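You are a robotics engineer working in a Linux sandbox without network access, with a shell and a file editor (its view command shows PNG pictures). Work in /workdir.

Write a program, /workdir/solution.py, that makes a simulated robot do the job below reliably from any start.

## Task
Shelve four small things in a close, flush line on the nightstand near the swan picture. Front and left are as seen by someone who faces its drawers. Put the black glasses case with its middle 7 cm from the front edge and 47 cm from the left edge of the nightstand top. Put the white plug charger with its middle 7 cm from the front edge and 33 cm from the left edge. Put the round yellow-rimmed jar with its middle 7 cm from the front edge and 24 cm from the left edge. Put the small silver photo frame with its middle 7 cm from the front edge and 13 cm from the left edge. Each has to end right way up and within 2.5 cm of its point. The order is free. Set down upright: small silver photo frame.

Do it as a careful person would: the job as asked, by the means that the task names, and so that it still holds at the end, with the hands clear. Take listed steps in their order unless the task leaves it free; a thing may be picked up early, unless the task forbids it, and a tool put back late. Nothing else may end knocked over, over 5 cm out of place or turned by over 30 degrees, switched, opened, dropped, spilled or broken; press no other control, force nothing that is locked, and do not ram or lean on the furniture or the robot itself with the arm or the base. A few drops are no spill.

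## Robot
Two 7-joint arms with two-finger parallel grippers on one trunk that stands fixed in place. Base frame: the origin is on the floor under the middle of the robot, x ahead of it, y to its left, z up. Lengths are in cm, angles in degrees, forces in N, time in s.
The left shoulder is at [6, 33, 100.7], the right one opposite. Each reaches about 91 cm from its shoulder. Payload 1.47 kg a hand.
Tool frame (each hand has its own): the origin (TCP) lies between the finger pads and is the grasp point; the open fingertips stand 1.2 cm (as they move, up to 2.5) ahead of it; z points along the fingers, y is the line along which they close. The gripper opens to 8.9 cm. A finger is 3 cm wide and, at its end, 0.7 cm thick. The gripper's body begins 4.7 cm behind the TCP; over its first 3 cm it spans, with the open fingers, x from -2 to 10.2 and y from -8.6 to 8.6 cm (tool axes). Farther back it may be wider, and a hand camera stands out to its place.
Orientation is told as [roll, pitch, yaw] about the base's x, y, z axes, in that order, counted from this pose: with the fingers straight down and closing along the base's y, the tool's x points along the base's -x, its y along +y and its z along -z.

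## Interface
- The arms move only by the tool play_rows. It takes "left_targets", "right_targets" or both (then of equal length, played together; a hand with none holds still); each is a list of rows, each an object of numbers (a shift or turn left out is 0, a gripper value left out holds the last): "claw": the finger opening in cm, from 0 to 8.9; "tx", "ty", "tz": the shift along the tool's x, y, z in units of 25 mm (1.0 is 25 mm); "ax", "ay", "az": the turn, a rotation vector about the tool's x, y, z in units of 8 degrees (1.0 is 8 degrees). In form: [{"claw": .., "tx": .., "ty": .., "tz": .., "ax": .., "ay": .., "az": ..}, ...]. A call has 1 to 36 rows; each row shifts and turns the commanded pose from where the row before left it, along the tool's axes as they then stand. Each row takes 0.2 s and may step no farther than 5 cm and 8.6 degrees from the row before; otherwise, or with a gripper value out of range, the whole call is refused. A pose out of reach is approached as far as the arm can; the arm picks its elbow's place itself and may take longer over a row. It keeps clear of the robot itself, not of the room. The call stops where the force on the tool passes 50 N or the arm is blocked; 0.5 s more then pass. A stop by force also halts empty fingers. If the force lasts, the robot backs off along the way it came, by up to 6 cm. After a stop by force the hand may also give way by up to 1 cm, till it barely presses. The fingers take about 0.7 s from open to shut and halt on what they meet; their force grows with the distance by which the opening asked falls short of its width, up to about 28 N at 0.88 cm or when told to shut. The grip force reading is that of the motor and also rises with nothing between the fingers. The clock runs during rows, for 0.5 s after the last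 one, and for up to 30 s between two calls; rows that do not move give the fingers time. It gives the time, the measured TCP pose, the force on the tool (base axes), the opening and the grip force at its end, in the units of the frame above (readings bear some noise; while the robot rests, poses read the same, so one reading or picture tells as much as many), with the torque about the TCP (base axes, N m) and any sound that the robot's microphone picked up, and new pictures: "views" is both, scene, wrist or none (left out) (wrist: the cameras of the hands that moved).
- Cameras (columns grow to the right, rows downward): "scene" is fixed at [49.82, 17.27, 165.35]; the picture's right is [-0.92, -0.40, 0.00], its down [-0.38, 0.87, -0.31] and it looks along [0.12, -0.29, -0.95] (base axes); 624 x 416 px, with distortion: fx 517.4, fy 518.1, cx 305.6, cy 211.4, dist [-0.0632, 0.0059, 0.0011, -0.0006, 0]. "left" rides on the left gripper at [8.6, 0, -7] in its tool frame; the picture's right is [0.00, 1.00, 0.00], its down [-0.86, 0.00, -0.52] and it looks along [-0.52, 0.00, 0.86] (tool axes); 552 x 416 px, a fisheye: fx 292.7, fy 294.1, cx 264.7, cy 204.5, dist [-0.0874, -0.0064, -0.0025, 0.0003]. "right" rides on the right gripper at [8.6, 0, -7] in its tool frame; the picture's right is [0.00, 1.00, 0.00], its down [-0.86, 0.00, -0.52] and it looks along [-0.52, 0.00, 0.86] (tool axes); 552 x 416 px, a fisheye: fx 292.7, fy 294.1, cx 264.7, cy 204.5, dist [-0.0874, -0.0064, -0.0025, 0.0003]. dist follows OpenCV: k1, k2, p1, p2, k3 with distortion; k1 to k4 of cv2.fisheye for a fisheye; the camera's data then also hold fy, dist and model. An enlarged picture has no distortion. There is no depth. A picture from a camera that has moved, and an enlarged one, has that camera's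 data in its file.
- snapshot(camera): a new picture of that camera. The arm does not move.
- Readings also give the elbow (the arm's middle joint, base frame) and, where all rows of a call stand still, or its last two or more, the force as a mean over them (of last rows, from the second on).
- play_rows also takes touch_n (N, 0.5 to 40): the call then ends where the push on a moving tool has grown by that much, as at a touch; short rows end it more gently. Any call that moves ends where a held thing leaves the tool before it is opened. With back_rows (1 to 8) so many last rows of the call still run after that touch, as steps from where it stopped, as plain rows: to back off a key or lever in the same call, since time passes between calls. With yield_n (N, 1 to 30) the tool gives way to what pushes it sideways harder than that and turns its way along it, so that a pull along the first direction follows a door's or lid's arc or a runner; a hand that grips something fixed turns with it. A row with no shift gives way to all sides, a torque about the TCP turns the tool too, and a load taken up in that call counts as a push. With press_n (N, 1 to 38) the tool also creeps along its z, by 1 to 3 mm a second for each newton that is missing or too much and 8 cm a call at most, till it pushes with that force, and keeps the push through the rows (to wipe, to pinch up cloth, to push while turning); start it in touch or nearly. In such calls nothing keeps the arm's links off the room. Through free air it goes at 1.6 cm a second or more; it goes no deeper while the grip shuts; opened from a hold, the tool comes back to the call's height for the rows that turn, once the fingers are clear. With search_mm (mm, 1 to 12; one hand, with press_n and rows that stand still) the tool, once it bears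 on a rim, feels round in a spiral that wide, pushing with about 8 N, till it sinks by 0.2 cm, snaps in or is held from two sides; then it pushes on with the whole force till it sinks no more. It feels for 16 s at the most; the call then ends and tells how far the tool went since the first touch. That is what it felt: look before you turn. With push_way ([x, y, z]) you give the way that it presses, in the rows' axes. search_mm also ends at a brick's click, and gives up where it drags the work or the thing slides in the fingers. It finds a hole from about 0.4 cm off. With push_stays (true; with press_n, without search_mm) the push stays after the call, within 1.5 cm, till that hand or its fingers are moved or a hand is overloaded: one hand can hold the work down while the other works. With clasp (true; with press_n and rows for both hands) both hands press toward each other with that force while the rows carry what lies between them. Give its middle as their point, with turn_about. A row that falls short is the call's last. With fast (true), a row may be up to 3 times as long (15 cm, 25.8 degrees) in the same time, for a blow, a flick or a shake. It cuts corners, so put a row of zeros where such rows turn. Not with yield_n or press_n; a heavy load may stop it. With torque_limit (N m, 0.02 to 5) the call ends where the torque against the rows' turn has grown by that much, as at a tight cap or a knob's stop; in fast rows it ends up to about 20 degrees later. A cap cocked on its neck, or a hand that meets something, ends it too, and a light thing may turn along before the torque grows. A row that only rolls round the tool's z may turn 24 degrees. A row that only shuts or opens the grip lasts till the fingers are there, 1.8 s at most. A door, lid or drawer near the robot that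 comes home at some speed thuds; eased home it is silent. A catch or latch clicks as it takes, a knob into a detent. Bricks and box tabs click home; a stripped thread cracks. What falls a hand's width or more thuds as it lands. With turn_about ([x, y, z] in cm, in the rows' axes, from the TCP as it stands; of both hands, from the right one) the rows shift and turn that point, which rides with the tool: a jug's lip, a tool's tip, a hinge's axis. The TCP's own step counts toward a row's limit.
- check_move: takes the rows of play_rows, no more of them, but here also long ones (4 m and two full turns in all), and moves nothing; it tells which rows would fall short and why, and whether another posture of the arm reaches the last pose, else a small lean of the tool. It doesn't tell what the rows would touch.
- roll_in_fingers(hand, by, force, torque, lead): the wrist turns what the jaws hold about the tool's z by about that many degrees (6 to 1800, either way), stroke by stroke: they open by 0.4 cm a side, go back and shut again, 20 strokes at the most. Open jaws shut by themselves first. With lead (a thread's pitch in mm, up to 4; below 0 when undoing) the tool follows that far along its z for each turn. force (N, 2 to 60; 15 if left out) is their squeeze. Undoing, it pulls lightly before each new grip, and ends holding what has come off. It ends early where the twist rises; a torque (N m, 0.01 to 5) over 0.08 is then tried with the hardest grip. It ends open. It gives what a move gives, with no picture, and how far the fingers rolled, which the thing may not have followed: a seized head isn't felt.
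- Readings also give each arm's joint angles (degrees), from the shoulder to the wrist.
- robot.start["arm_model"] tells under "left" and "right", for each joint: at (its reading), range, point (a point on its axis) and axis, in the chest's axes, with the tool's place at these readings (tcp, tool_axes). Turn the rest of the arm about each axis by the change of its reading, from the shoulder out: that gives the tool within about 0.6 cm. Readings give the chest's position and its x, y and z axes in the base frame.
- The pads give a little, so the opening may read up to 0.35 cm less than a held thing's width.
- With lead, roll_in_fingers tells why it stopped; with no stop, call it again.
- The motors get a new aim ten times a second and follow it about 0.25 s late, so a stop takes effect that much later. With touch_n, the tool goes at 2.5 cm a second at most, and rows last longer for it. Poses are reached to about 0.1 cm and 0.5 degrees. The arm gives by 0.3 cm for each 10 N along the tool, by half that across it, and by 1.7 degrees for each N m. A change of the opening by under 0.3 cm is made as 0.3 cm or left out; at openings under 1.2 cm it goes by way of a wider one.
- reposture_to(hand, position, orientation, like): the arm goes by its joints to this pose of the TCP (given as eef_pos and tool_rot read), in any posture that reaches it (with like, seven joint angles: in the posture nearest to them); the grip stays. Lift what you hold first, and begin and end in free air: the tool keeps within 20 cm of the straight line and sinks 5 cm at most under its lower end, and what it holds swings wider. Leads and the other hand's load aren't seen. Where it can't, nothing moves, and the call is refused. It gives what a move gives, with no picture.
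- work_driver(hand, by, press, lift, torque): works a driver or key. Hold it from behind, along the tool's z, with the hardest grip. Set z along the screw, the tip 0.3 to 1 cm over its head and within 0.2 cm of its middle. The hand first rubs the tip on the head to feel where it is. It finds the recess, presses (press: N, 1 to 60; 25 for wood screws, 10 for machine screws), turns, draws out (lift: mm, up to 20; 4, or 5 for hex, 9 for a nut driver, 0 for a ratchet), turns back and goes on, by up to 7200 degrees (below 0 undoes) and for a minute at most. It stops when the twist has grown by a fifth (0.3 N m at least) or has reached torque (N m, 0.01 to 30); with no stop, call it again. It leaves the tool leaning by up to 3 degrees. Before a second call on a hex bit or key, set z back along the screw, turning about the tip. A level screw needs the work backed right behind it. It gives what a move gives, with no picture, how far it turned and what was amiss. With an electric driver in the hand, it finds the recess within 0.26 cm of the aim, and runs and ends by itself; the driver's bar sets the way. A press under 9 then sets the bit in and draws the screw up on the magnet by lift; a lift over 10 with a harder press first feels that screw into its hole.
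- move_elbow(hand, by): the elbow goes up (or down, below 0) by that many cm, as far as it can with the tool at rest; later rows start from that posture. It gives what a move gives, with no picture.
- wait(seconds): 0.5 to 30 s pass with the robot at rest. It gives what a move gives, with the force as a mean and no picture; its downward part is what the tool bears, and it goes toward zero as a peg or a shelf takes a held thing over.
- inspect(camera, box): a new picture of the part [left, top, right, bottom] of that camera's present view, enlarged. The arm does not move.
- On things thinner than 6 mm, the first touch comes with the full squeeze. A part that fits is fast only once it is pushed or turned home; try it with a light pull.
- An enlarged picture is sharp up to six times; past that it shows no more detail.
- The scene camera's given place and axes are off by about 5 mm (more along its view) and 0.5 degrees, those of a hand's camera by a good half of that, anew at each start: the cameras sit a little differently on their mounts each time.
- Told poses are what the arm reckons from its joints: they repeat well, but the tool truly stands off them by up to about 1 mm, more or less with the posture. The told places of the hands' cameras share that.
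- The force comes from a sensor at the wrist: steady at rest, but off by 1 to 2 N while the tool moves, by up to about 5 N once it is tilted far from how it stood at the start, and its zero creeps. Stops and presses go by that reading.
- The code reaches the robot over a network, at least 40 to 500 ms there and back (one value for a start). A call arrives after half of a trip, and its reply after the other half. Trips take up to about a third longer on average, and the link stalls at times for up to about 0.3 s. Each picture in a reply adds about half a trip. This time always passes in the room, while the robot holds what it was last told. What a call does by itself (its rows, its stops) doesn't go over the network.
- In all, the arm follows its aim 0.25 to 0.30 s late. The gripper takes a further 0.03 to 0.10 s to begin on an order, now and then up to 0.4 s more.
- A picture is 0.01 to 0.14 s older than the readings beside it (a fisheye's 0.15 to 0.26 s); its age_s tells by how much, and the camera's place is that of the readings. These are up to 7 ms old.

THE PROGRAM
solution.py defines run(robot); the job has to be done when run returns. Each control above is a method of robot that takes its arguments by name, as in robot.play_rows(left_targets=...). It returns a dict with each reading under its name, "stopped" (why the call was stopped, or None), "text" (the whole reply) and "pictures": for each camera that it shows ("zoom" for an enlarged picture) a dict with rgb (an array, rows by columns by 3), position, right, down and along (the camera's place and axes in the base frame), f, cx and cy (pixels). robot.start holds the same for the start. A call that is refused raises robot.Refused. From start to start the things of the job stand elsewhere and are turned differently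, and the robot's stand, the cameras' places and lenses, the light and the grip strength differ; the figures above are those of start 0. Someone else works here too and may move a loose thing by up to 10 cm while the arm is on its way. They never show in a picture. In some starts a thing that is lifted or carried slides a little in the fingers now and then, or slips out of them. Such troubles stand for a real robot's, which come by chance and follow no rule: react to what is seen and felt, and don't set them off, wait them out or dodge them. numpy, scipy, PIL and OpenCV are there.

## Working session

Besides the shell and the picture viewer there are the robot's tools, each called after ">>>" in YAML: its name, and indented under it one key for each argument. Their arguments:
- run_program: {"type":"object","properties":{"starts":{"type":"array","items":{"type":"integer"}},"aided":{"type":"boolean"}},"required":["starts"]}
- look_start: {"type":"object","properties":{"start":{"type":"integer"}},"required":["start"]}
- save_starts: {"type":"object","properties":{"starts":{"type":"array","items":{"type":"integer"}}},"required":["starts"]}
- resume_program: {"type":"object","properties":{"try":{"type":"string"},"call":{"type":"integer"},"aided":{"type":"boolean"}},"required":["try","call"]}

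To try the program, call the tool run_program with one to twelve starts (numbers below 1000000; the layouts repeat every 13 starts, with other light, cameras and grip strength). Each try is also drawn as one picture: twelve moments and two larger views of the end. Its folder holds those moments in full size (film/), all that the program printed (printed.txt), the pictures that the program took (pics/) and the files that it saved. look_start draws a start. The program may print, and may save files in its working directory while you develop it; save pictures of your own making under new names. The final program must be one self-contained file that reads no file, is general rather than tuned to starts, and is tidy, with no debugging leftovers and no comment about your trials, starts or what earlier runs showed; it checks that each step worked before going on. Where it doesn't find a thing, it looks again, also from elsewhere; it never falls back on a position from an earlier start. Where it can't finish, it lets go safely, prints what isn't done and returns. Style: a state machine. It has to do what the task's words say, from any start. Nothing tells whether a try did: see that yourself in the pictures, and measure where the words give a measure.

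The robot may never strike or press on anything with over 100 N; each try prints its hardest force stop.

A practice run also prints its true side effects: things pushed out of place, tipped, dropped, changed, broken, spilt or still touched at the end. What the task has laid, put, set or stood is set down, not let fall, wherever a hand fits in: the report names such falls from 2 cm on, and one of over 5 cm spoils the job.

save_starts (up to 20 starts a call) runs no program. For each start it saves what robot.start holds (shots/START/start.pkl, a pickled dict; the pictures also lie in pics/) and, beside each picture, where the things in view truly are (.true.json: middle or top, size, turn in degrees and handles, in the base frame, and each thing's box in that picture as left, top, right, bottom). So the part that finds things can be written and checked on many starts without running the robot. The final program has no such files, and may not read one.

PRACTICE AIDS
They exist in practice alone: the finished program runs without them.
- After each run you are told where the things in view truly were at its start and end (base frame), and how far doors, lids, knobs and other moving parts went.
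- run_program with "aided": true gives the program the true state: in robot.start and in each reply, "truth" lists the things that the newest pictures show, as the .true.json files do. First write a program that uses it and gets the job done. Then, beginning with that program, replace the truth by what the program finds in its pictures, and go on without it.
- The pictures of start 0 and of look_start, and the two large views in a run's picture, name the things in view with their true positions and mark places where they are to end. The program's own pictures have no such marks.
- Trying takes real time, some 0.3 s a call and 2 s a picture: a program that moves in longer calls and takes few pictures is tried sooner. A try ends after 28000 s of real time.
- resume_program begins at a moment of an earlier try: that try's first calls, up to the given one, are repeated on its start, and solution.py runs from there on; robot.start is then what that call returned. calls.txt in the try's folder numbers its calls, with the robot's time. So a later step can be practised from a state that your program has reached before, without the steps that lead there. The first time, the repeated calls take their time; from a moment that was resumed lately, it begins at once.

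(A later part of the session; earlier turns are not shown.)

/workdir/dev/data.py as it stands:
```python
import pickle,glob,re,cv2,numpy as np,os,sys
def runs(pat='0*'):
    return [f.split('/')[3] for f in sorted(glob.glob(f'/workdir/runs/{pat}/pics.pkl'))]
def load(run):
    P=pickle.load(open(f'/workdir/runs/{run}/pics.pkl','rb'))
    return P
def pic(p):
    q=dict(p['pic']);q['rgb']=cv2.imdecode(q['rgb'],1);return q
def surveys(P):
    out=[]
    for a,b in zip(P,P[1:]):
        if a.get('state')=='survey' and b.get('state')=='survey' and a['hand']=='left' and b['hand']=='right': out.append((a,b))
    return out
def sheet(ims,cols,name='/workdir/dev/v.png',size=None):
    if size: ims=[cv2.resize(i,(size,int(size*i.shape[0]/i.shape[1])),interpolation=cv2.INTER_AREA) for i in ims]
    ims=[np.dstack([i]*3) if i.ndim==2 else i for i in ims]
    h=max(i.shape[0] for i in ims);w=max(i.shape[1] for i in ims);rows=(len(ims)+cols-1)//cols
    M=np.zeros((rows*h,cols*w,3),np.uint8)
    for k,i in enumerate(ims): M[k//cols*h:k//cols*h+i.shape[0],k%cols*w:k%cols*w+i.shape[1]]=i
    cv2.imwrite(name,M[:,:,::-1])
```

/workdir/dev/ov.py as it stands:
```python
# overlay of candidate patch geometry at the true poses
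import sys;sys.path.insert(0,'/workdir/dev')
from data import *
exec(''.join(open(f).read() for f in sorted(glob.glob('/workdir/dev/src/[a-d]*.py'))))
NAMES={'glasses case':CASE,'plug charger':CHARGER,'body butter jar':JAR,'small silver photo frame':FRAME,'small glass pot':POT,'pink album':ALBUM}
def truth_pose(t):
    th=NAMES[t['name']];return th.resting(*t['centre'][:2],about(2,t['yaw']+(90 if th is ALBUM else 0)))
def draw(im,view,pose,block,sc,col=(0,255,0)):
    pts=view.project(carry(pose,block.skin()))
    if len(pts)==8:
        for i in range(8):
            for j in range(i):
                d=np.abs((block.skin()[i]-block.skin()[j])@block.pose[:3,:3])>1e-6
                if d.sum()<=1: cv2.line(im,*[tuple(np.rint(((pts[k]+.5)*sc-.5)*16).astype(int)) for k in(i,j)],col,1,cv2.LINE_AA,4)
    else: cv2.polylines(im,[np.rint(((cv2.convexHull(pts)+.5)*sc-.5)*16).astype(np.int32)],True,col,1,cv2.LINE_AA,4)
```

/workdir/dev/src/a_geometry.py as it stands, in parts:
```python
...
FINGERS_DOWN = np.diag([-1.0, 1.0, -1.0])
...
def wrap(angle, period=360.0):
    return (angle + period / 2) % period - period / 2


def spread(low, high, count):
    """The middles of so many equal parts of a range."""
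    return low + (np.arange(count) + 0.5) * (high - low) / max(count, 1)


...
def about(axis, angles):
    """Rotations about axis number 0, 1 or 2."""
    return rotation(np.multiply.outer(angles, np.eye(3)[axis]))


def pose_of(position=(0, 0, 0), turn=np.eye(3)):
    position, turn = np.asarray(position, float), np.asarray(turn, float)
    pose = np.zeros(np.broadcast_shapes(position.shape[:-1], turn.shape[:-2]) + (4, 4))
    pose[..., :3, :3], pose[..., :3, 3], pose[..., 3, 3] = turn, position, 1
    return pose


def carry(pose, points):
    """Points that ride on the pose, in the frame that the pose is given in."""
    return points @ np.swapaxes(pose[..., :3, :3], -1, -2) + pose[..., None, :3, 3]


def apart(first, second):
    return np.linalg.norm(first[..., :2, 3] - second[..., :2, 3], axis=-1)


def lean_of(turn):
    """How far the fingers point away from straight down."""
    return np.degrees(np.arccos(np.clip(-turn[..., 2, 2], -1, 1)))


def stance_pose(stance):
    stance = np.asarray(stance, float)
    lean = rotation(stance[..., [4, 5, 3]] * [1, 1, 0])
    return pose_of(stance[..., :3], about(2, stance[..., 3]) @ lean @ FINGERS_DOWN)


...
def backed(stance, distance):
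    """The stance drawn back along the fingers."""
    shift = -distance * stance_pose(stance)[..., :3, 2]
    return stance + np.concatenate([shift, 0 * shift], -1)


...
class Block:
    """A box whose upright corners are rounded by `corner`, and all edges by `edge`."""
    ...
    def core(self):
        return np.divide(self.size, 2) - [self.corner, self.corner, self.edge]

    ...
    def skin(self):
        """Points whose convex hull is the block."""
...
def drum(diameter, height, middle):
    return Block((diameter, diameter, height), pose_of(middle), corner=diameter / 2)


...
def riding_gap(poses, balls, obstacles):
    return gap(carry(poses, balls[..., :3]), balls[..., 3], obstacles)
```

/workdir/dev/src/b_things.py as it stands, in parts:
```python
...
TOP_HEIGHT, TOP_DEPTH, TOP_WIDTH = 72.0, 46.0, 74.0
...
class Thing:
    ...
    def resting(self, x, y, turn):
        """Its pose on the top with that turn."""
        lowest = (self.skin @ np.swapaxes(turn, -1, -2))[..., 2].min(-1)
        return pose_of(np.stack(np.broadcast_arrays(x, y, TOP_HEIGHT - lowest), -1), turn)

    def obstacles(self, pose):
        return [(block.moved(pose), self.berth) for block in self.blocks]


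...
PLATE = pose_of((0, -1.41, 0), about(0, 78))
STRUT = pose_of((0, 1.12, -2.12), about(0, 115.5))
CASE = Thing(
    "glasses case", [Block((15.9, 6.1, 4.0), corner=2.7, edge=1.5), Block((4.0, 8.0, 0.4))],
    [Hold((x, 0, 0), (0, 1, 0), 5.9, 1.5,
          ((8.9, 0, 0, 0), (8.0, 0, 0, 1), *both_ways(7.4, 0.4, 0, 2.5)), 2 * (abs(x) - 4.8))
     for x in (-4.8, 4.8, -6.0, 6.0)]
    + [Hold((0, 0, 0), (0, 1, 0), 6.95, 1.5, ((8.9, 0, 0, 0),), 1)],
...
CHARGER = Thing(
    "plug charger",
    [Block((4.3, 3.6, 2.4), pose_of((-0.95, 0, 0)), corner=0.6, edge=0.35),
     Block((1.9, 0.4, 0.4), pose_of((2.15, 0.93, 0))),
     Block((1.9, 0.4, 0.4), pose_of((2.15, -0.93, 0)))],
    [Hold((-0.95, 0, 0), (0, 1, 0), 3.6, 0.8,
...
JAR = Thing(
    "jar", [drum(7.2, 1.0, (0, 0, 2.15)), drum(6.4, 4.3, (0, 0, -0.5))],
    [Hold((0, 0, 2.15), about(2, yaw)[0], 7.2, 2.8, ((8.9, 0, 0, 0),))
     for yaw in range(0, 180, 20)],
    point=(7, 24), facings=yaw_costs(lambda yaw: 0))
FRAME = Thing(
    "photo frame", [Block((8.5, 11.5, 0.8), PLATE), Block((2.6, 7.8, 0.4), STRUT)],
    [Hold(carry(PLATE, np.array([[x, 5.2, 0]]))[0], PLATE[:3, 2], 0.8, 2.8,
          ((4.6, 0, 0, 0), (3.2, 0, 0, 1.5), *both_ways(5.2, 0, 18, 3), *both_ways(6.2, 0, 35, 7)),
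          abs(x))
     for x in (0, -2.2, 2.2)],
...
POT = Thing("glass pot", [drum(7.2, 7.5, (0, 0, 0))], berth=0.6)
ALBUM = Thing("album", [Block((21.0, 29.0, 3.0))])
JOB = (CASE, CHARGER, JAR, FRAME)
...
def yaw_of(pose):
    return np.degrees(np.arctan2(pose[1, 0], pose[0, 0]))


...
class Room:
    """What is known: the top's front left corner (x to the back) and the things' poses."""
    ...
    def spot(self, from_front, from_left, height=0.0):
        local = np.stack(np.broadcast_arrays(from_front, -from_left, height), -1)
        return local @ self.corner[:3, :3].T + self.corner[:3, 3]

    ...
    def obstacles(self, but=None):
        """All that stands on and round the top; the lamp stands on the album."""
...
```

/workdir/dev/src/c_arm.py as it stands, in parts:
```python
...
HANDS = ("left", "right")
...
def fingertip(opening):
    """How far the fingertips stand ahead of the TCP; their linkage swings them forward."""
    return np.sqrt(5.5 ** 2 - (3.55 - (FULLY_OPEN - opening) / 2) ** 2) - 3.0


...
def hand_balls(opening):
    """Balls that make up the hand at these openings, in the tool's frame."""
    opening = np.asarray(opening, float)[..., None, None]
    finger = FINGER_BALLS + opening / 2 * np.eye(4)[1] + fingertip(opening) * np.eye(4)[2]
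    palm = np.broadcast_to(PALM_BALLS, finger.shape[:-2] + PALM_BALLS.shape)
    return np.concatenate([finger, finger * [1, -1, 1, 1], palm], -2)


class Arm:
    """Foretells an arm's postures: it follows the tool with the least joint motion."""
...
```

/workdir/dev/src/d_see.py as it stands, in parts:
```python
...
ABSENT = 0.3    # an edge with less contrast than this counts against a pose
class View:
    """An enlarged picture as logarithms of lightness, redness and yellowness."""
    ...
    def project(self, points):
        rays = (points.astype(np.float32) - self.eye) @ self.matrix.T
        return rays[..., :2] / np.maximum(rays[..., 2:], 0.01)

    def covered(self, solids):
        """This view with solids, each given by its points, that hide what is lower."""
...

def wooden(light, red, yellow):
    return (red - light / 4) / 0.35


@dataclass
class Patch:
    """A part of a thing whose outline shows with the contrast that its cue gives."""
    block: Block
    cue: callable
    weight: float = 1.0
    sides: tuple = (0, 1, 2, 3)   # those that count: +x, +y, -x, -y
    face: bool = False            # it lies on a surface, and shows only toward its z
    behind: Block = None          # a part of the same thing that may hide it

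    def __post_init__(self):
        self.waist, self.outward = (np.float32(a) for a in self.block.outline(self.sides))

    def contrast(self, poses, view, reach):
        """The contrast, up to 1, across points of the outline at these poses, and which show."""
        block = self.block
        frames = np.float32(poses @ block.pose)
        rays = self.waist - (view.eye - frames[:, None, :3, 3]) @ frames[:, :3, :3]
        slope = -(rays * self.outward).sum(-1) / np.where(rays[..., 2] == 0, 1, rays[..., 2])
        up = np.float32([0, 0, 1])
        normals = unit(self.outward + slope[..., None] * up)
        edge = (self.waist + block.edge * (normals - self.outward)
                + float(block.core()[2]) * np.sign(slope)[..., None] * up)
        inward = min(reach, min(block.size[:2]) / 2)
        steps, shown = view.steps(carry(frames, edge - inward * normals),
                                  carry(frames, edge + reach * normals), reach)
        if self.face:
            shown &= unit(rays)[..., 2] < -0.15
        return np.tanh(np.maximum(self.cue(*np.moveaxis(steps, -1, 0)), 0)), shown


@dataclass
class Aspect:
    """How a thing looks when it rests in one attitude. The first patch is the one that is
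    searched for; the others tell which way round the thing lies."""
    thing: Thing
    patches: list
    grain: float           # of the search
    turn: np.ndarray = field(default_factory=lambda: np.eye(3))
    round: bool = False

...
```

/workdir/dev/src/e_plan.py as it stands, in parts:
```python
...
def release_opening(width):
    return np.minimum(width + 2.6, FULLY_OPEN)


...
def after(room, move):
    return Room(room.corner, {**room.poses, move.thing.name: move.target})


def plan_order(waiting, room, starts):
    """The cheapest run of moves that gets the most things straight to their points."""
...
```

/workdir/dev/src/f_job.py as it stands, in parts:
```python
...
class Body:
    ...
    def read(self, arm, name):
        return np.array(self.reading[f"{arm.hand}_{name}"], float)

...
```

View /workdir/dev/v.png

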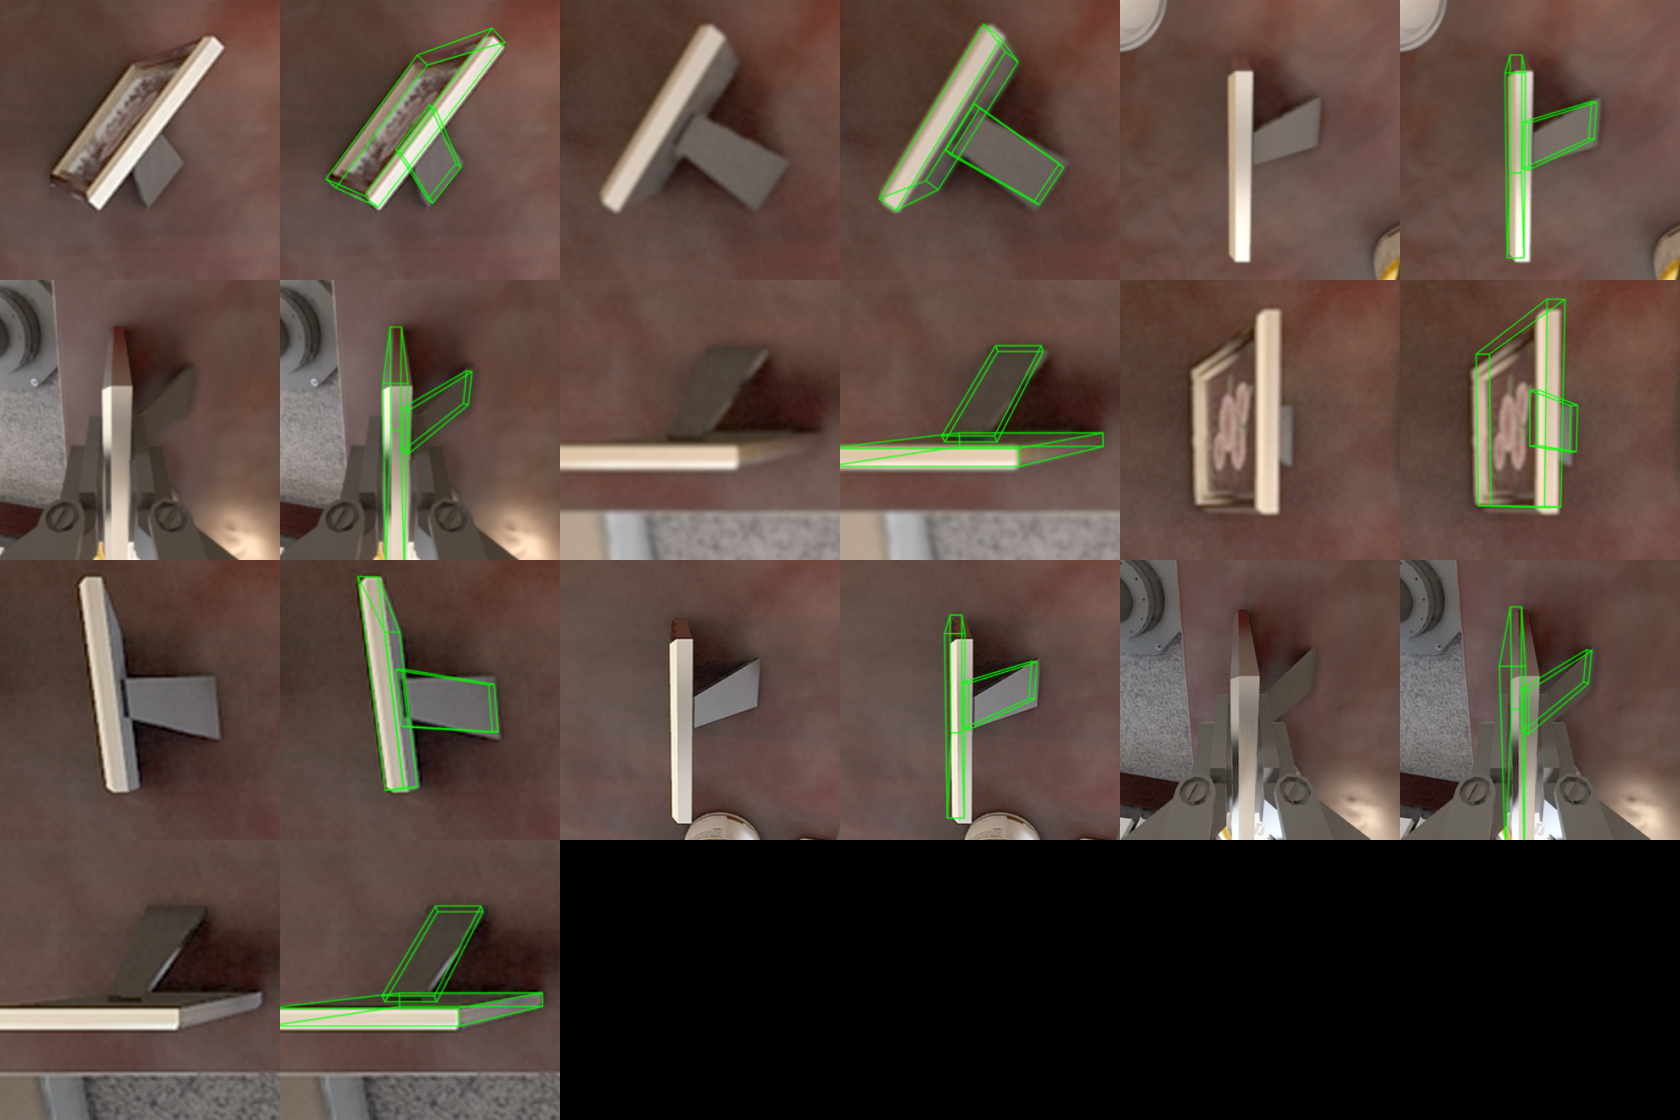

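```bash
cd /workdir; python3 - <<'E'
p='/workdir/dev/src/d_see.py';s=open(p).read()
s=s[:s.index('@dataclass\nclass Aspect')]
s+='''@dataclass
class Aspect:
    """How a thing looks when it rests in one attitude. The first patch is searched for; the
    others tell which way round the thing lies. A place is that patch's x, y and yaw."""
    lying: np.ndarray
    patches: list
    grain: float           # of the search

    def __post_init__(self):
        block = self.patches[0].block
        self.lying = pose_of(-(self.lying @ block.pose)[:3, 3] * [1, 1, 0]) @ self.lying
        is_round = block.core()[:2].max() == 0
        self.swing = 0 if is_round else np.degrees(2 / max(block.size[:2]))   # degrees per cm

    def pose(self, place):
        return pose_of(place * [1, 1, 0], about(2, place[..., 2])) @ self.lying

    def place(self, pose):
        shift = pose @ np.linalg.inv(self.lying)
        return np.r_[shift[:2, 3], yaw_of(shift)]

    def candidates(self, spots, yaws, views, count):
        """The likeliest places at these spots and in this range of yaws, apart from each other."""
        steps = np.ceil((yaws[1] - yaws[0]) / (1.3 * self.grain * self.swing or 360))
        places = np.stack([np.c_[spots, np.full(len(spots), yaw)]
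                           for yaw in spread(*yaws, int(steps))])
        scores = np.concatenate([
            sum(self.patches[0].evidence(poses, view, self.grain) for view in views)
            for poses in self.pose(places)])
        places, found = places.reshape(-1, 3), []
        for _ in range(count):
            found.append(places[scores.argmax()])
            scores[np.linalg.norm(places[:, :2] - found[-1][:2], axis=1) < 3] = -np.inf
        return found

    def fit(self, place, view):
        """The place nearby at which the outline fits the view best."""
        around = np.array(list(itertools.product((0, -1, 1), repeat=3))) * [1, 1, self.swing]
        for reach in np.geomspace(self.grain, 0.2, 3):
            for step in (0.5, 0.5, 0.25, 0.12):
                places = place + step * reach * around
                place = places[self.patches[0].evidence(self.pose(places), view, reach).argmax()]
        return place

    def sighting(self, place, views):
        """Fits each view by itself, as each camera is a little off, and takes the mean."""
        places = np.array([self.fit(place, view) for view in views])
        scores = np.array([[[patch.evidence(self.pose(place + [[0, 0, yaw]]), view, 0.3)[0]
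                             for patch in self.patches] for place, view in zip(places, views)]
                           for yaw in (0, 180)])
        main, ways = scores[0, :, 0], scores[:, :, 1:].sum((1, 2))
        place = np.average(places, 0, np.maximum(main, 0.01) ** 2) + [0, 0, 180 * ways.argmax()]
        discord = np.linalg.norm(places[:, :2] - place[:2], axis=1)
        return Sighting(self.pose(place), np.mean(main * np.clip(2 - discord / 0.7, 0, 1)),
                        np.ptp(ways) if self.patches[1:] else np.inf)

    def search(self, spots, views, yaws=(0, 180), count=3):
        sightings = [self.sighting(place, views)
                     for place in self.candidates(spots, yaws, views, count)]
        return sorted(sightings, key=lambda sighting: -sighting.score)


Sighting = collections.namedtuple("Sighting", "pose score lead")


def standing(thing):
    return thing.resting(0, 0, np.eye(3))


def on_plate(size, spot, tilt=0):
    return Block(size + (0,), PLATE @ pose_of(spot, about(0, tilt)))


TOP = Aspect(pose_of((0, 0, TOP_HEIGHT)), [
    Patch(Block((TOP_DEPTH, TOP_WIDTH, 0), pose_of((TOP_DEPTH / 2, -TOP_WIDTH / 2, 0))),
          wooden, sides=(1, 2))], 1.5)
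ASPECTS = {
    ALBUM: [Aspect(standing(ALBUM), [Patch(Block((21, 29, 0), pose_of((0, 0, 1.5))), lighter)], 1.2)],
    JAR: [Aspect(standing(JAR), [Patch(JAR.blocks[0], yellowish)], 0.7)],
    POT: [Aspect(standing(POT), [Patch(POT.blocks[0], bright)], 0.7)],
    FRAME: [Aspect(standing(FRAME), [
        Patch(on_plate((8.5, 0.8), (0, 5.75, 0), -90), bright),
        Patch(on_plate((8.5, 1.0), (0, -5.25, 0.4)), bright, sides=(1, 3), face=True),
        Patch(Block((2.9, 5.0, 0.3), STRUT @ pose_of((0, -1.4, 0))), greyer, sides=(0, 2, 3),
              behind=FRAME.blocks[0])], 0.55)],
    CHARGER: [Aspect(standing(CHARGER), [Patch(CHARGER.blocks[0], bright)] + [
        Patch(Block((1.4, 0.3, 0.3), pose_of((2.3, y, 0))), bright, sides=(1, 3))
        for y in (-0.93, 0.93)], 0.7)],
    CASE: [Aspect(standing(CASE), [Patch(CASE.blocks[0], grey)], 0.9)],
}


def grid(xs, ys, step):
    return np.stack(np.meshgrid(np.arange(*xs, step), np.arange(*ys, step)), -1).reshape(-1, 2)
'''
s=s.replace('''def wooden(''','''def greyer(light, red, yellow):
    return -red / 0.2


def lighter(light, red, yellow):
    return light / 0.7


def wooden(''')
s=s.replace("    weight: float = 1.0\n","")
s=s.replace('''        return np.tanh(np.maximum(self.cue(*np.moveaxis(steps, -1, 0)), 0)), shown
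''','''        return np.tanh(np.maximum(self.cue(*np.moveaxis(steps, -1, 0)), 0)), shown

    def evidence(self, poses, view, reach):
        """From 1 where all of the outline shows clearly to below 0 where it is missing."""
        if self.behind:
            view = view.covered([carry(poses[0], self.behind.skin())])
        contrast, shown = self.contrast(poses, view, reach)
        return ((contrast - ABSENT) * shown).mean(-1) / (1 - ABSENT)
''')
open(p,'w').write(s)
E
cat > dev/t_see.py <<'E'
exec(open('/workdir/dev/ov.py').read())
import time
def one(r):
    P=load(r);out=[]
    for a,b in surveys(P):
        T={**b['all']};x,y,_=T['left nightstand top']['top'];corner=pose_of((x-9,y+37,72));room=Room(corner)
        views=[View(pic(a)),View(pic(b))];t0=time.time()
        c=TOP.place(corner);s=TOP.search(grid((-8,8),(-8,8),1.5)+c[:2]+.4,views,(-8,8),1)[0]
        row={'top':(*(s.pose[:2,3]-corner[:2,3]),yaw_of(s.pose),s.score,0,0)}
        for th,asp in ASPECTS.items():
            A=asp[0];g=grid((-1,42),(-1,74 if th is ALBUM else 68),A.grain);spots=room.spot(g[:,0],g[:,1])[:,:2]
            S=A.search(spots,views,(-15,15) if th is ALBUM else (0,180))
            name=[k for k,v in NAMES.items() if v is th][0]
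            t=T.get(name) or {POT:dict(name=name,centre=room.spot(34,18.5),yaw=0,tilt=0),ALBUM:dict(name=name,centre=room.spot(24.5,57.5),yaw=-90,tilt=0)}[th]
            tp=truth_pose(t);s=S[0]
            far=[q.score for q in S[1:] if apart(q.pose,s.pose)>2.5]
            row[th.name]=(*(s.pose[:2,3]-tp[:2,3]),0 if th in(JAR,POT) else wrap(yaw_of(s.pose)-yaw_of(tp),360 if th in(FRAME,CHARGER) else 180),s.score,max(far,default=0),min(s.lead,9))
            views=[v.covered([carry(s.pose,bl.skin()) for bl in th.blocks]) for v in views]
        out.append((r,a['n'],row,time.time()-t0))
    return out
if __name__=='__main__':
    import multiprocessing as mp
    R=[r for pat in sys.argv[1:] for r in runs(pat)]
    res=sum(mp.Pool(2).map(one,R),[]);np.set_printoptions(precision=2,suppress=True,linewidth=150)
    print(len(res),'surveys, time',np.mean([x[3] for x in res]))
    for k in res[0][2]:
        M=np.array([x[2][k] for x in res]);bad=(np.hypot(M[:,0],M[:,1])>1)|(abs(M[:,2])>8);G=M[~bad]
        print(f'{k:13s} mean',G[:,:3].mean(0),'sd',G[:,:3].std(0),'max',abs(G[:,:3]).max(0),'score min/med',np.array([G[:,3].min(),np.median(G[:,3])]),'rival max %.2f'%G[:,4].max(),'margin %.2f'%(G[:,3]-G[:,4]).min(),'lead min %.2f'%G[:,5].min())
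        for i in np.flatnonzero(bad)[:8]: print('      BAD',res[i][0],res[i][1],M[i])
E
OMP_NUM_THREADS=1 python3 dev/t_see.py '010*' '008*' 2>&1 | tail -50
```

```text
87 surveys, time 2.6854898710360473
top           mean [ 0.01 -0.43 -0.13] sd [0.23 0.22 0.14] max [0.48 0.85 0.8 ] score min/med [0.25 0.57] rival max 0.00 margin 0.25 lead min 0.00
album         mean [-0.16  0.26 -0.14] sd [0.17 0.24 0.27] max [0.58 0.84 0.88] score min/med [0.28 0.44] rival max 0.28 margin 0.03 lead min 9.00
jar           mean [0.   0.13 0.  ] sd [0.17 0.18 0.  ] max [0.53 0.53 0.  ] score min/med [0.67 0.86] rival max 0.08 margin 0.66 lead min 9.00
glass pot     mean [-0.18 -0.12  0.  ] sd [0.35 0.31 0.  ] max [0.85 0.59 0.  ] score min/med [0.08 0.23] rival max 0.24 margin 0.00 lead min 9.00
      BAD 010_start21 5 [-0.84 -0.62  0.    0.25  0.2   9.  ]
      BAD 010_start21 94 [ 6.   -9.88  0.    0.21  0.17  9.  ]
      BAD 010_start24 25 [-10.55   8.93   0.     0.22   0.22   9.  ]
      BAD 010_start26 5 [-10.69   9.22   0.     0.19   0.16   9.  ]
      BAD 010_start26 29 [-10.69   9.18   0.     0.19   0.16   9.  ]
      BAD 010_start26 99 [-26.05  -5.64   0.     0.17   0.14   9.  ]
      BAD 010_start30 51 [-10.74   9.11   0.     0.22   0.2    9.  ]
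      BAD 010_start31 5 [-10.48   9.16   0.     0.28   0.21   9.  ]
photo frame   mean [-0.07  0.04 -0.04] sd [0.14 0.17 0.55] max [0.31 0.44 2.77] score min/med [0.51 0.8 ] rival max 0.77 margin 0.00 lead min 0.90
      BAD 010_start23 6 [  3.85   1.94 117.11   0.69   0.61   0.25]
      BAD 010_start23 30 [  4.24   2.2  -63.03   0.7    0.68   0.05]
      BAD 010_start23 50 [  4.23   2.26 -62.39   0.68   0.61   0.06]
      BAD 010_start23 114 [  3.68   5.88 117.45   0.67   0.51   0.37]
      BAD 008_start1 75 [ 24.82 -24.5  120.94   0.7    0.68   0.04]
      BAD 008_start2 6 [  2.87   4.08 117.05   0.76   0.75   0.34]
      BAD 008_start2 30 [  2.92   4.14 117.     0.77   0.74   0.33]
      BAD 008_start2 74 [  2.98   4.16 117.19   0.78   0.74   0.35]
plug charger  mean [-0.04  0.08 -1.  ] sd [0.18 0.18 2.18] max [0.4  0.58 6.72] score min/med [0.75 0.88] rival max 0.34 margin 0.48 lead min 0.26
glasses case  mean [-0.09  0.12 -0.05] sd [0.17 0.25 0.81] max [0.49 0.75 3.54] score min/med [0.24 0.53] rival max 0.43 margin 0.01 lead min 9.00
      BAD 010_start43 72 [ 25.41  26.21 -46.02   0.34   0.33   9.  ]
      BAD 008_start12 29 [ 30.62  31.8  -50.93   0.36   0.3    9.  ]
      BAD 008_start3 72 [26.11 20.52  6.62  0.32  0.25  9.  ]
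```

```bash
cd /workdir; python3 - <<'E'
exec(open('/workdir/dev/ov.py').read())
ims=[]
def crop(q,c3,half,blocks,size=330):
    v=View(q);c=v.project(np.array(c3)[None])[0];d=np.linalg.norm(c3-v.eye);sc=size/2/(half*v.f/d)
    im=cv2.resize((255*(q['rgb']/255)**0.6).astype(np.uint8),None,fx=sc,fy=sc,interpolation=cv2.INTER_CUBIC)
    for pose,b in blocks: draw(im,v,pose,b,sc)
    return cv2.getRectSubPix(im,(size,size),tuple((c*sc).tolist()))
for r in ['010_start24','010_start43','008_start3']:
    P=load(r)
    for p in (surveys(P)[3]):
        T=p['all'];x,y,_=T['left nightstand top']['top'];room=Room(pose_of((x-9,y+37,72)));q=pic(p)
        c=room.spot(34,18.5,3.75);I=pose_of(c)
        ims.append(crop(q,c,8,[(I,drum(7.2,0,(0,0,3.75))),(I,drum(7.2,0,(0,0,-3.75)))]))
        cp=truth_pose(T['glasses case']);ims.append(crop(q,cp[:3,3],11,[(cp,CASE.blocks[0])]))
        ims.append(crop(q,room.spot(3,3),8,[(room.corner,TOP.patches[0].block)]))
sheet(ims,6,size=280)
E
```

```text
(no output)
```

View /workdir/dev/v.png

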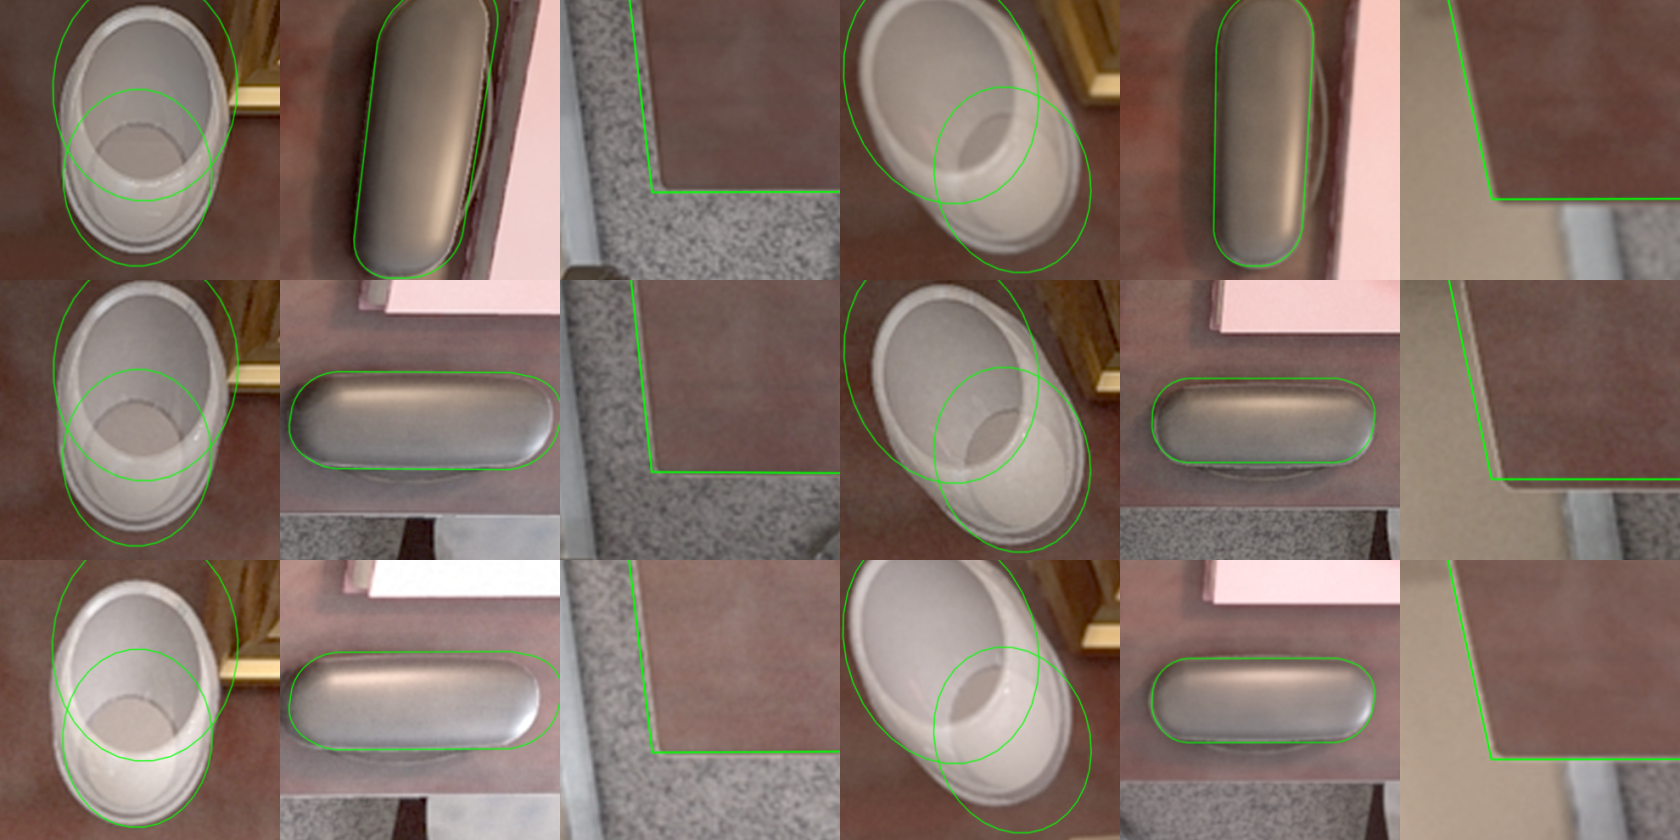

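```bash
cd /workdir; cat > dev/t_hover.py <<'E'
exec(open('/workdir/dev/ov.py').read())
np.set_printoptions(precision=2,suppress=True,linewidth=170)
rows={}
for r in runs('010*')+runs('008*'):
    for p in load(r):
        if p['state'] not in('aim','grasp'):continue
        name=[k for k,v in NAMES.items() if v.name==p['thing']][0];th=NAMES[name];t=p['all'][name]
        if t['tilt']>10: continue
        tp=truth_pose(t);A=ASPECTS[th][0];v=View(pic(p));pl=A.fit(A.place(tp),v);d=pl-A.place(tp)
        right=pic(p)['right'];fw=np.cross([0,0,1],right)
        rows.setdefault((th.name,p['state']),[]).append((d[:2]@right[:2],d[:2]@fw[:2],d[2],A.patches[0].evidence(A.pose(pl[None]),v,0.3)[0]))
for k,M in sorted(rows.items()):
    M=np.array(M);print(k,len(M),'mean',M.mean(0),'sd',M.std(0),'max',abs(M).max(0),'min score %.2f'%M[:,3].min())
E
OMP_NUM_THREADS=1 python3 dev/t_hover.py; cat dev/t_plan.py
```

```text
('glasses case', 'aim') 18 mean [ 0.06 -0.08 -0.04  0.39] sd [0.2  0.31 1.54 0.08] max [0.43 0.83 4.77 0.55] min score 0.23
('glasses case', 'grasp') 17 mean [-0.03  0.15 -0.74  0.29] sd [0.29 0.39 3.79 0.09] max [0.71 1.   7.45 0.51] min score 0.14
('jar', 'aim') 16 mean [-0.14  0.06  0.    0.85] sd [0.22 0.19 0.   0.13] max [0.59 0.31 0.   0.95] min score 0.43
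('jar', 'grasp') 16 mean [-0.03  0.05  0.    0.48] sd [0.2  0.17 0.   0.24] max [0.55 0.33 0.   0.89] min score 0.15
('photo frame', 'aim') 16 mean [0.01 0.13 0.44 0.54] sd [0.19 0.39 2.5  0.4 ] max [0.39 1.24 8.67 0.91] min score -0.14
('photo frame', 'grasp') 15 mean [-0.24 -0.1  -2.28  0.42] sd [0.6  0.59 4.08 0.27] max [1.35 1.33 9.78 0.88] min score -0.03
('plug charger', 'aim') 20 mean [ 0.03 -0.04  1.15  0.86] sd [0.23 0.22 4.86 0.05] max [0.37 0.44 7.12 0.93] min score 0.78
('plug charger', 'grasp') 20 mean [0.06 0.05 1.44 0.8 ] sd [0.21 0.26 3.62 0.08] max [ 0.39  0.57 13.99  0.93] min score 0.67
import pickle,json,time,sys
for f in ('a_geometry','b_things','c_arm','e_plan'): exec(open(f'dev/src/{f}.py').read())
np.set_printoptions(precision=1,suppress=True,linewidth=170)
NAMES={'glasses case':CASE,'plug charger':CHARGER,'body butter jar':JAR,'small silver photo frame':FRAME}
def load(n):
    s=pickle.load(open(f'shots/{n}/start.pkl','rb'));T={}
    for c in ('scene','left','right'):
        for t in json.load(open(f'shots/{n}/pics/000_{c}.true.json'))['things']: T.setdefault(t['name'],t)
    x,y,_=T['left nightstand top']['top'];room=Room(pose_of((x-9,y+37,72)))
    for k,th in NAMES.items(): room.poses[th.name]=th.resting(*T[k]['centre'][:2],about(2,T[k]['yaw']))
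    room.poses['album']=ALBUM.resting(*room.spot(24.5,57.5)[:2],np.eye(3));room.poses['glass pot']=POT.resting(*room.spot(34,18.5)[:2],np.eye(3))
    return s,room
def desc(m): return f"{m.thing.name[:7]}/{m.arm.hand[0]} c{m.cost:.0f} o{m.opening} lean{lean_of(stance_pose(m.pick)):.0f} h{m.way[1][2]-m.pick[2]:.0f} y{yaw_of(m.target):.0f}"
def simulate(room,starts):
    left=list(JOB);out=[];t0=time.time()
    for k in range(4):
        for m in plan_order(left,room,starts): out.append(desc(m));room=after(room,m);left.remove(m.thing)
        if not left: break
        m=plan_parking(left,room,starts)
        if not m: break
        out.append('PARK '+desc(m));room=after(room,m)
        if m.thing not in left: left.append(m.thing)
    return ' | '.join(out)+(' STUCK '+str([t.name for t in left]) if left else '')+f' {time.time()-t0:.0f}s'
if __name__=='__main__':
  for n in map(int,sys.argv[1:]):
    s,room=load(n);arms=[Arm(h,s) for h in HANDS];starts={a:(a.park_joints,a.park) for a in arms}
    print(n,simulate(room,starts),flush=True)
```

```bash
cd /workdir; cat >> dev/ov.py <<'E'
def crop(q,c3,half,blocks,size=330):
    v=View(q);c=v.project(np.array(c3)[None])[0];d=np.linalg.norm(c3-v.eye);sc=size/2/(half*v.f/d)
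    im=cv2.resize((255*(q['rgb']/255)**0.6).astype(np.uint8),None,fx=sc,fy=sc,interpolation=cv2.INTER_CUBIC)
    for pose,b,*col in blocks: draw(im,v,pose,b,sc,*col)
    return cv2.getRectSubPix(im,(size,size),tuple((c*sc).tolist()))
E
OMP_NUM_THREADS=1 python3 - <<'E'
exec(open('/workdir/dev/ov.py').read())
ims=[]
for r in runs('010*')+runs('008*'):
    for p in load(r):
        if p['state'] not in('aim',) or p['thing']!='photo frame':continue
        t=p['all']['small silver photo frame']
        if t['tilt']>10: continue
        tp=truth_pose(t);A=ASPECTS[FRAME][0];q=pic(p);v=View(q);pl=A.fit(A.place(tp),v)
        e=A.patches[0].evidence(A.pose(pl[None]),v,0.3)[0]
        im=crop(q,tp[:3,3]+[0,0,4],7,[(A.pose(pl),A.patches[0].block)],260);cv2.putText(im,f'{r[4:]} {e:.2f}',(3,14),0,.5,(0,255,255),1);ims.append(im)
sheet(ims,6)
E
```

```text
(no output)
```

View /workdir/dev/v.png

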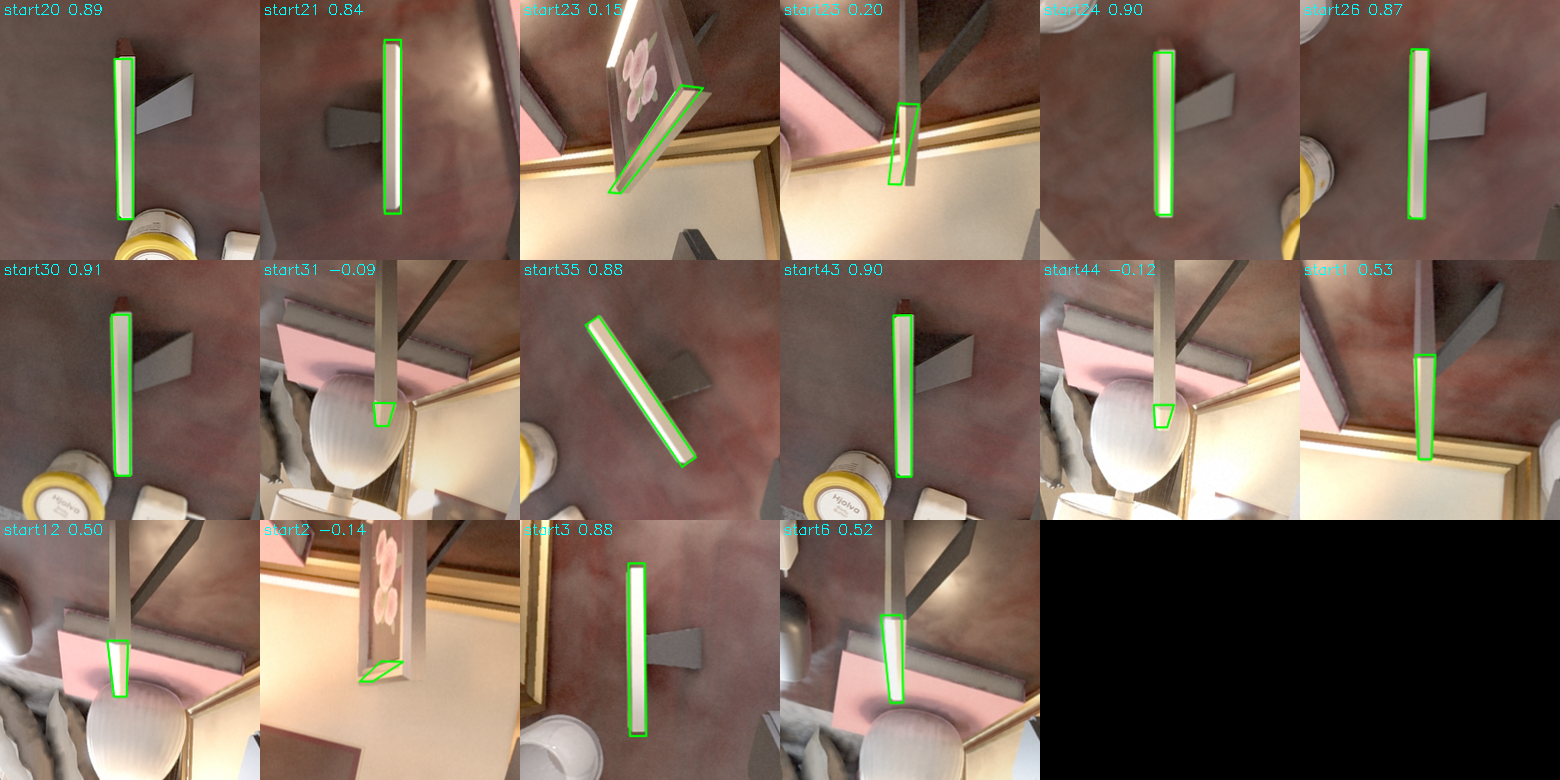

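```bash
cd /workdir; cat > dev/t_clear.py <<'E'
import sys;sys.argv=sys.argv[:1];__name__='x'
exec(open('/workdir/dev/t_plan.py').read())
def one(n):
    s,room=load(n);arms=[Arm(h,s) for h in HANDS];starts={a:(a.park_joints,a.park) for a in arms};out=[]
    for m in plan_order(list(JOB),room,starts):
        o=room.obstacles(but=m.thing)
        g=lambda st,op:min(float(riding_gap(stance_pose(np.stack([backed(st,d) for d in np.linspace(0,8,9)])),hand_balls(op),o).min()),9)
        out.append(f"{m.thing.name.split()[-1][:5]}/{m.arm.hand[0]} o{m.opening} g{g(m.pick,m.opening):.1f}/{g(m.place,release_opening(m.width)):.1f} l{lean_of(stance_pose(m.pick)):.0f} h{m.way[1][2]-m.pick[2]:.0f}");room=after(room,m)
    return f'{n:2d} '+' | '.join(out)
for n in range(13): print(one(n),flush=True)
E
OMP_NUM_THREADS=1 python3 dev/t_clear.py
```

```text
 0 case/r o8.9 g4.8/1.6 l0 h2 | charg/r o6.5 g6.0/6.0 l0 h2 | frame/l o4.6 g7.3/9.0 l23 h2 | jar/l o8.9 g5.5/2.4 l20 h2
 1 jar/l o8.9 g2.0/4.4 l30 h2 | case/r o7.4 g0.8/2.1 l10 h4 | frame/r o4.6 g7.1/5.4 l23 h2 | charg/r o7.0 g2.9/3.2 l30 h2
 2 case/r o8.9 g9.0/1.6 l0 h2 | charg/l o6.5 g9.0/6.1 l10 h2 | jar/l o8.9 g5.9/3.1 l20 h2 | frame/r o5.2 g4.3/5.3 l51 h2
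 3 case/r o8.9 g9.0/1.6 l0 h2 | charg/l o6.5 g2.4/6.0 l0 h2 | jar/l o8.9 g3.7/2.8 l10 h2 | frame/l o4.6 g5.8/7.6 l32 h2
 4 case/r o8.9 g4.5/1.6 l0 h2 | charg/l o6.5 g6.0/2.5 l10 h2 | jar/l o8.9 g3.5/2.4 l10 h2 | frame/r o4.6 g6.6/6.9 l16 h2
 5 case/r o8.9 g2.7/1.6 l0 h4 | charg/l o6.5 g8.3/6.0 l0 h2 | jar/l o8.9 g3.7/2.8 l10 h2 | frame/l o4.6 g5.2/6.3 l51 h2
 6 charg/l o6.5 g3.1/2.5 l10 h2 | jar/l o8.9 g3.7/2.7 l10 h2 | case/l o8.9 g0.6/2.3 l30 h4 | frame/l o4.6 g6.4/6.1 l32 h2
 7 charg/r o6.5 g7.4/6.6 l0 h2 | jar/l o8.9 g3.5/2.4 l10 h2 | frame/r o4.6 g7.2/6.9 l16 h2 | case/r o7.4 g1.4/1.6 l0 h4
 8 case/r o8.9 g4.2/1.6 l0 h2 | charg/l o6.5 g5.6/5.1 l0 h2 | jar/l o8.9 g3.7/2.8 l10 h2 | frame/l o4.6 g7.6/6.1 l32 h2
 9 case/r o8.9 g7.6/1.6 l0 h2 | charg/r o6.5 g9.0/4.4 l0 h2 | jar/l o8.9 g5.9/3.1 l20 h2 | frame/r o6.2 g2.9/7.6 l32 h2
10 case/r o8.9 g5.4/1.6 l0 h2 | charg/r o6.5 g9.0/6.0 l0 h2 | jar/l o8.9 g3.5/2.4 l10 h2 | frame/r o4.6 g5.2/5.6 l32 h2
11 charg/l o6.5 g6.6/8.1 l0 h2 | jar/l o8.9 g3.7/2.8 l10 h2 | frame/r o4.6 g5.2/6.9 l16 h2 | case/r o7.4 g1.0/1.6 l10 h4
12 case/r o8.9 g4.9/1.6 l0 h2 | jar/l o8.9 g3.5/4.6 l10 h2 | frame/l o4.6 g6.9/6.1 l41 h2 | charg/l o8.6 g2.6/2.4 l20 h2
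```

```bash
cd /workdir; OMP_NUM_THREADS=1 python3 - <<'E'
exec(open('/workdir/dev/ov.py').read())
def tool(p):
    h=p['hand'];r=p['reading'];return pose_of(r[h+'_eef_pos'],Rotation.from_euler('xyz',r[h+'_tool_rot'],degrees=True).as_matrix()@FINGERS_DOWN)
ims=[]
for r in ['010_start20','010_start30','008_start3','008_start9']:
    P=load(r)
    for p in (P[0],P[1],[q for q in P if q['state']=='aim' and q['thing']=='jar'][0]):
        q=pic(p);T=tool(p);w=p['reading'][p['hand']+'_grip_width'];tip=fingertip(w)
        bl=[(T,Block((3,0.7,3),pose_of((0,s*(w/2+.35),tip-1.5)))) for s in(-1,1)]
        v=View(q);im=cv2.resize((255*(q['rgb']/255)**0.6).astype(np.uint8),None,fx=2,fy=2,interpolation=cv2.INTER_CUBIC)
        for pose,b in bl: draw(im,v,pose,b,2)
        ims.append(np.hstack([cv2.getRectSubPix(im,(280,330),tuple((v.project(carry(T,np.array([[0,s*4.6,-.3]])))[0]*2).tolist())) for s in(-1,1)]))
sheet(ims,3)
E
```

```text
(no output)
```

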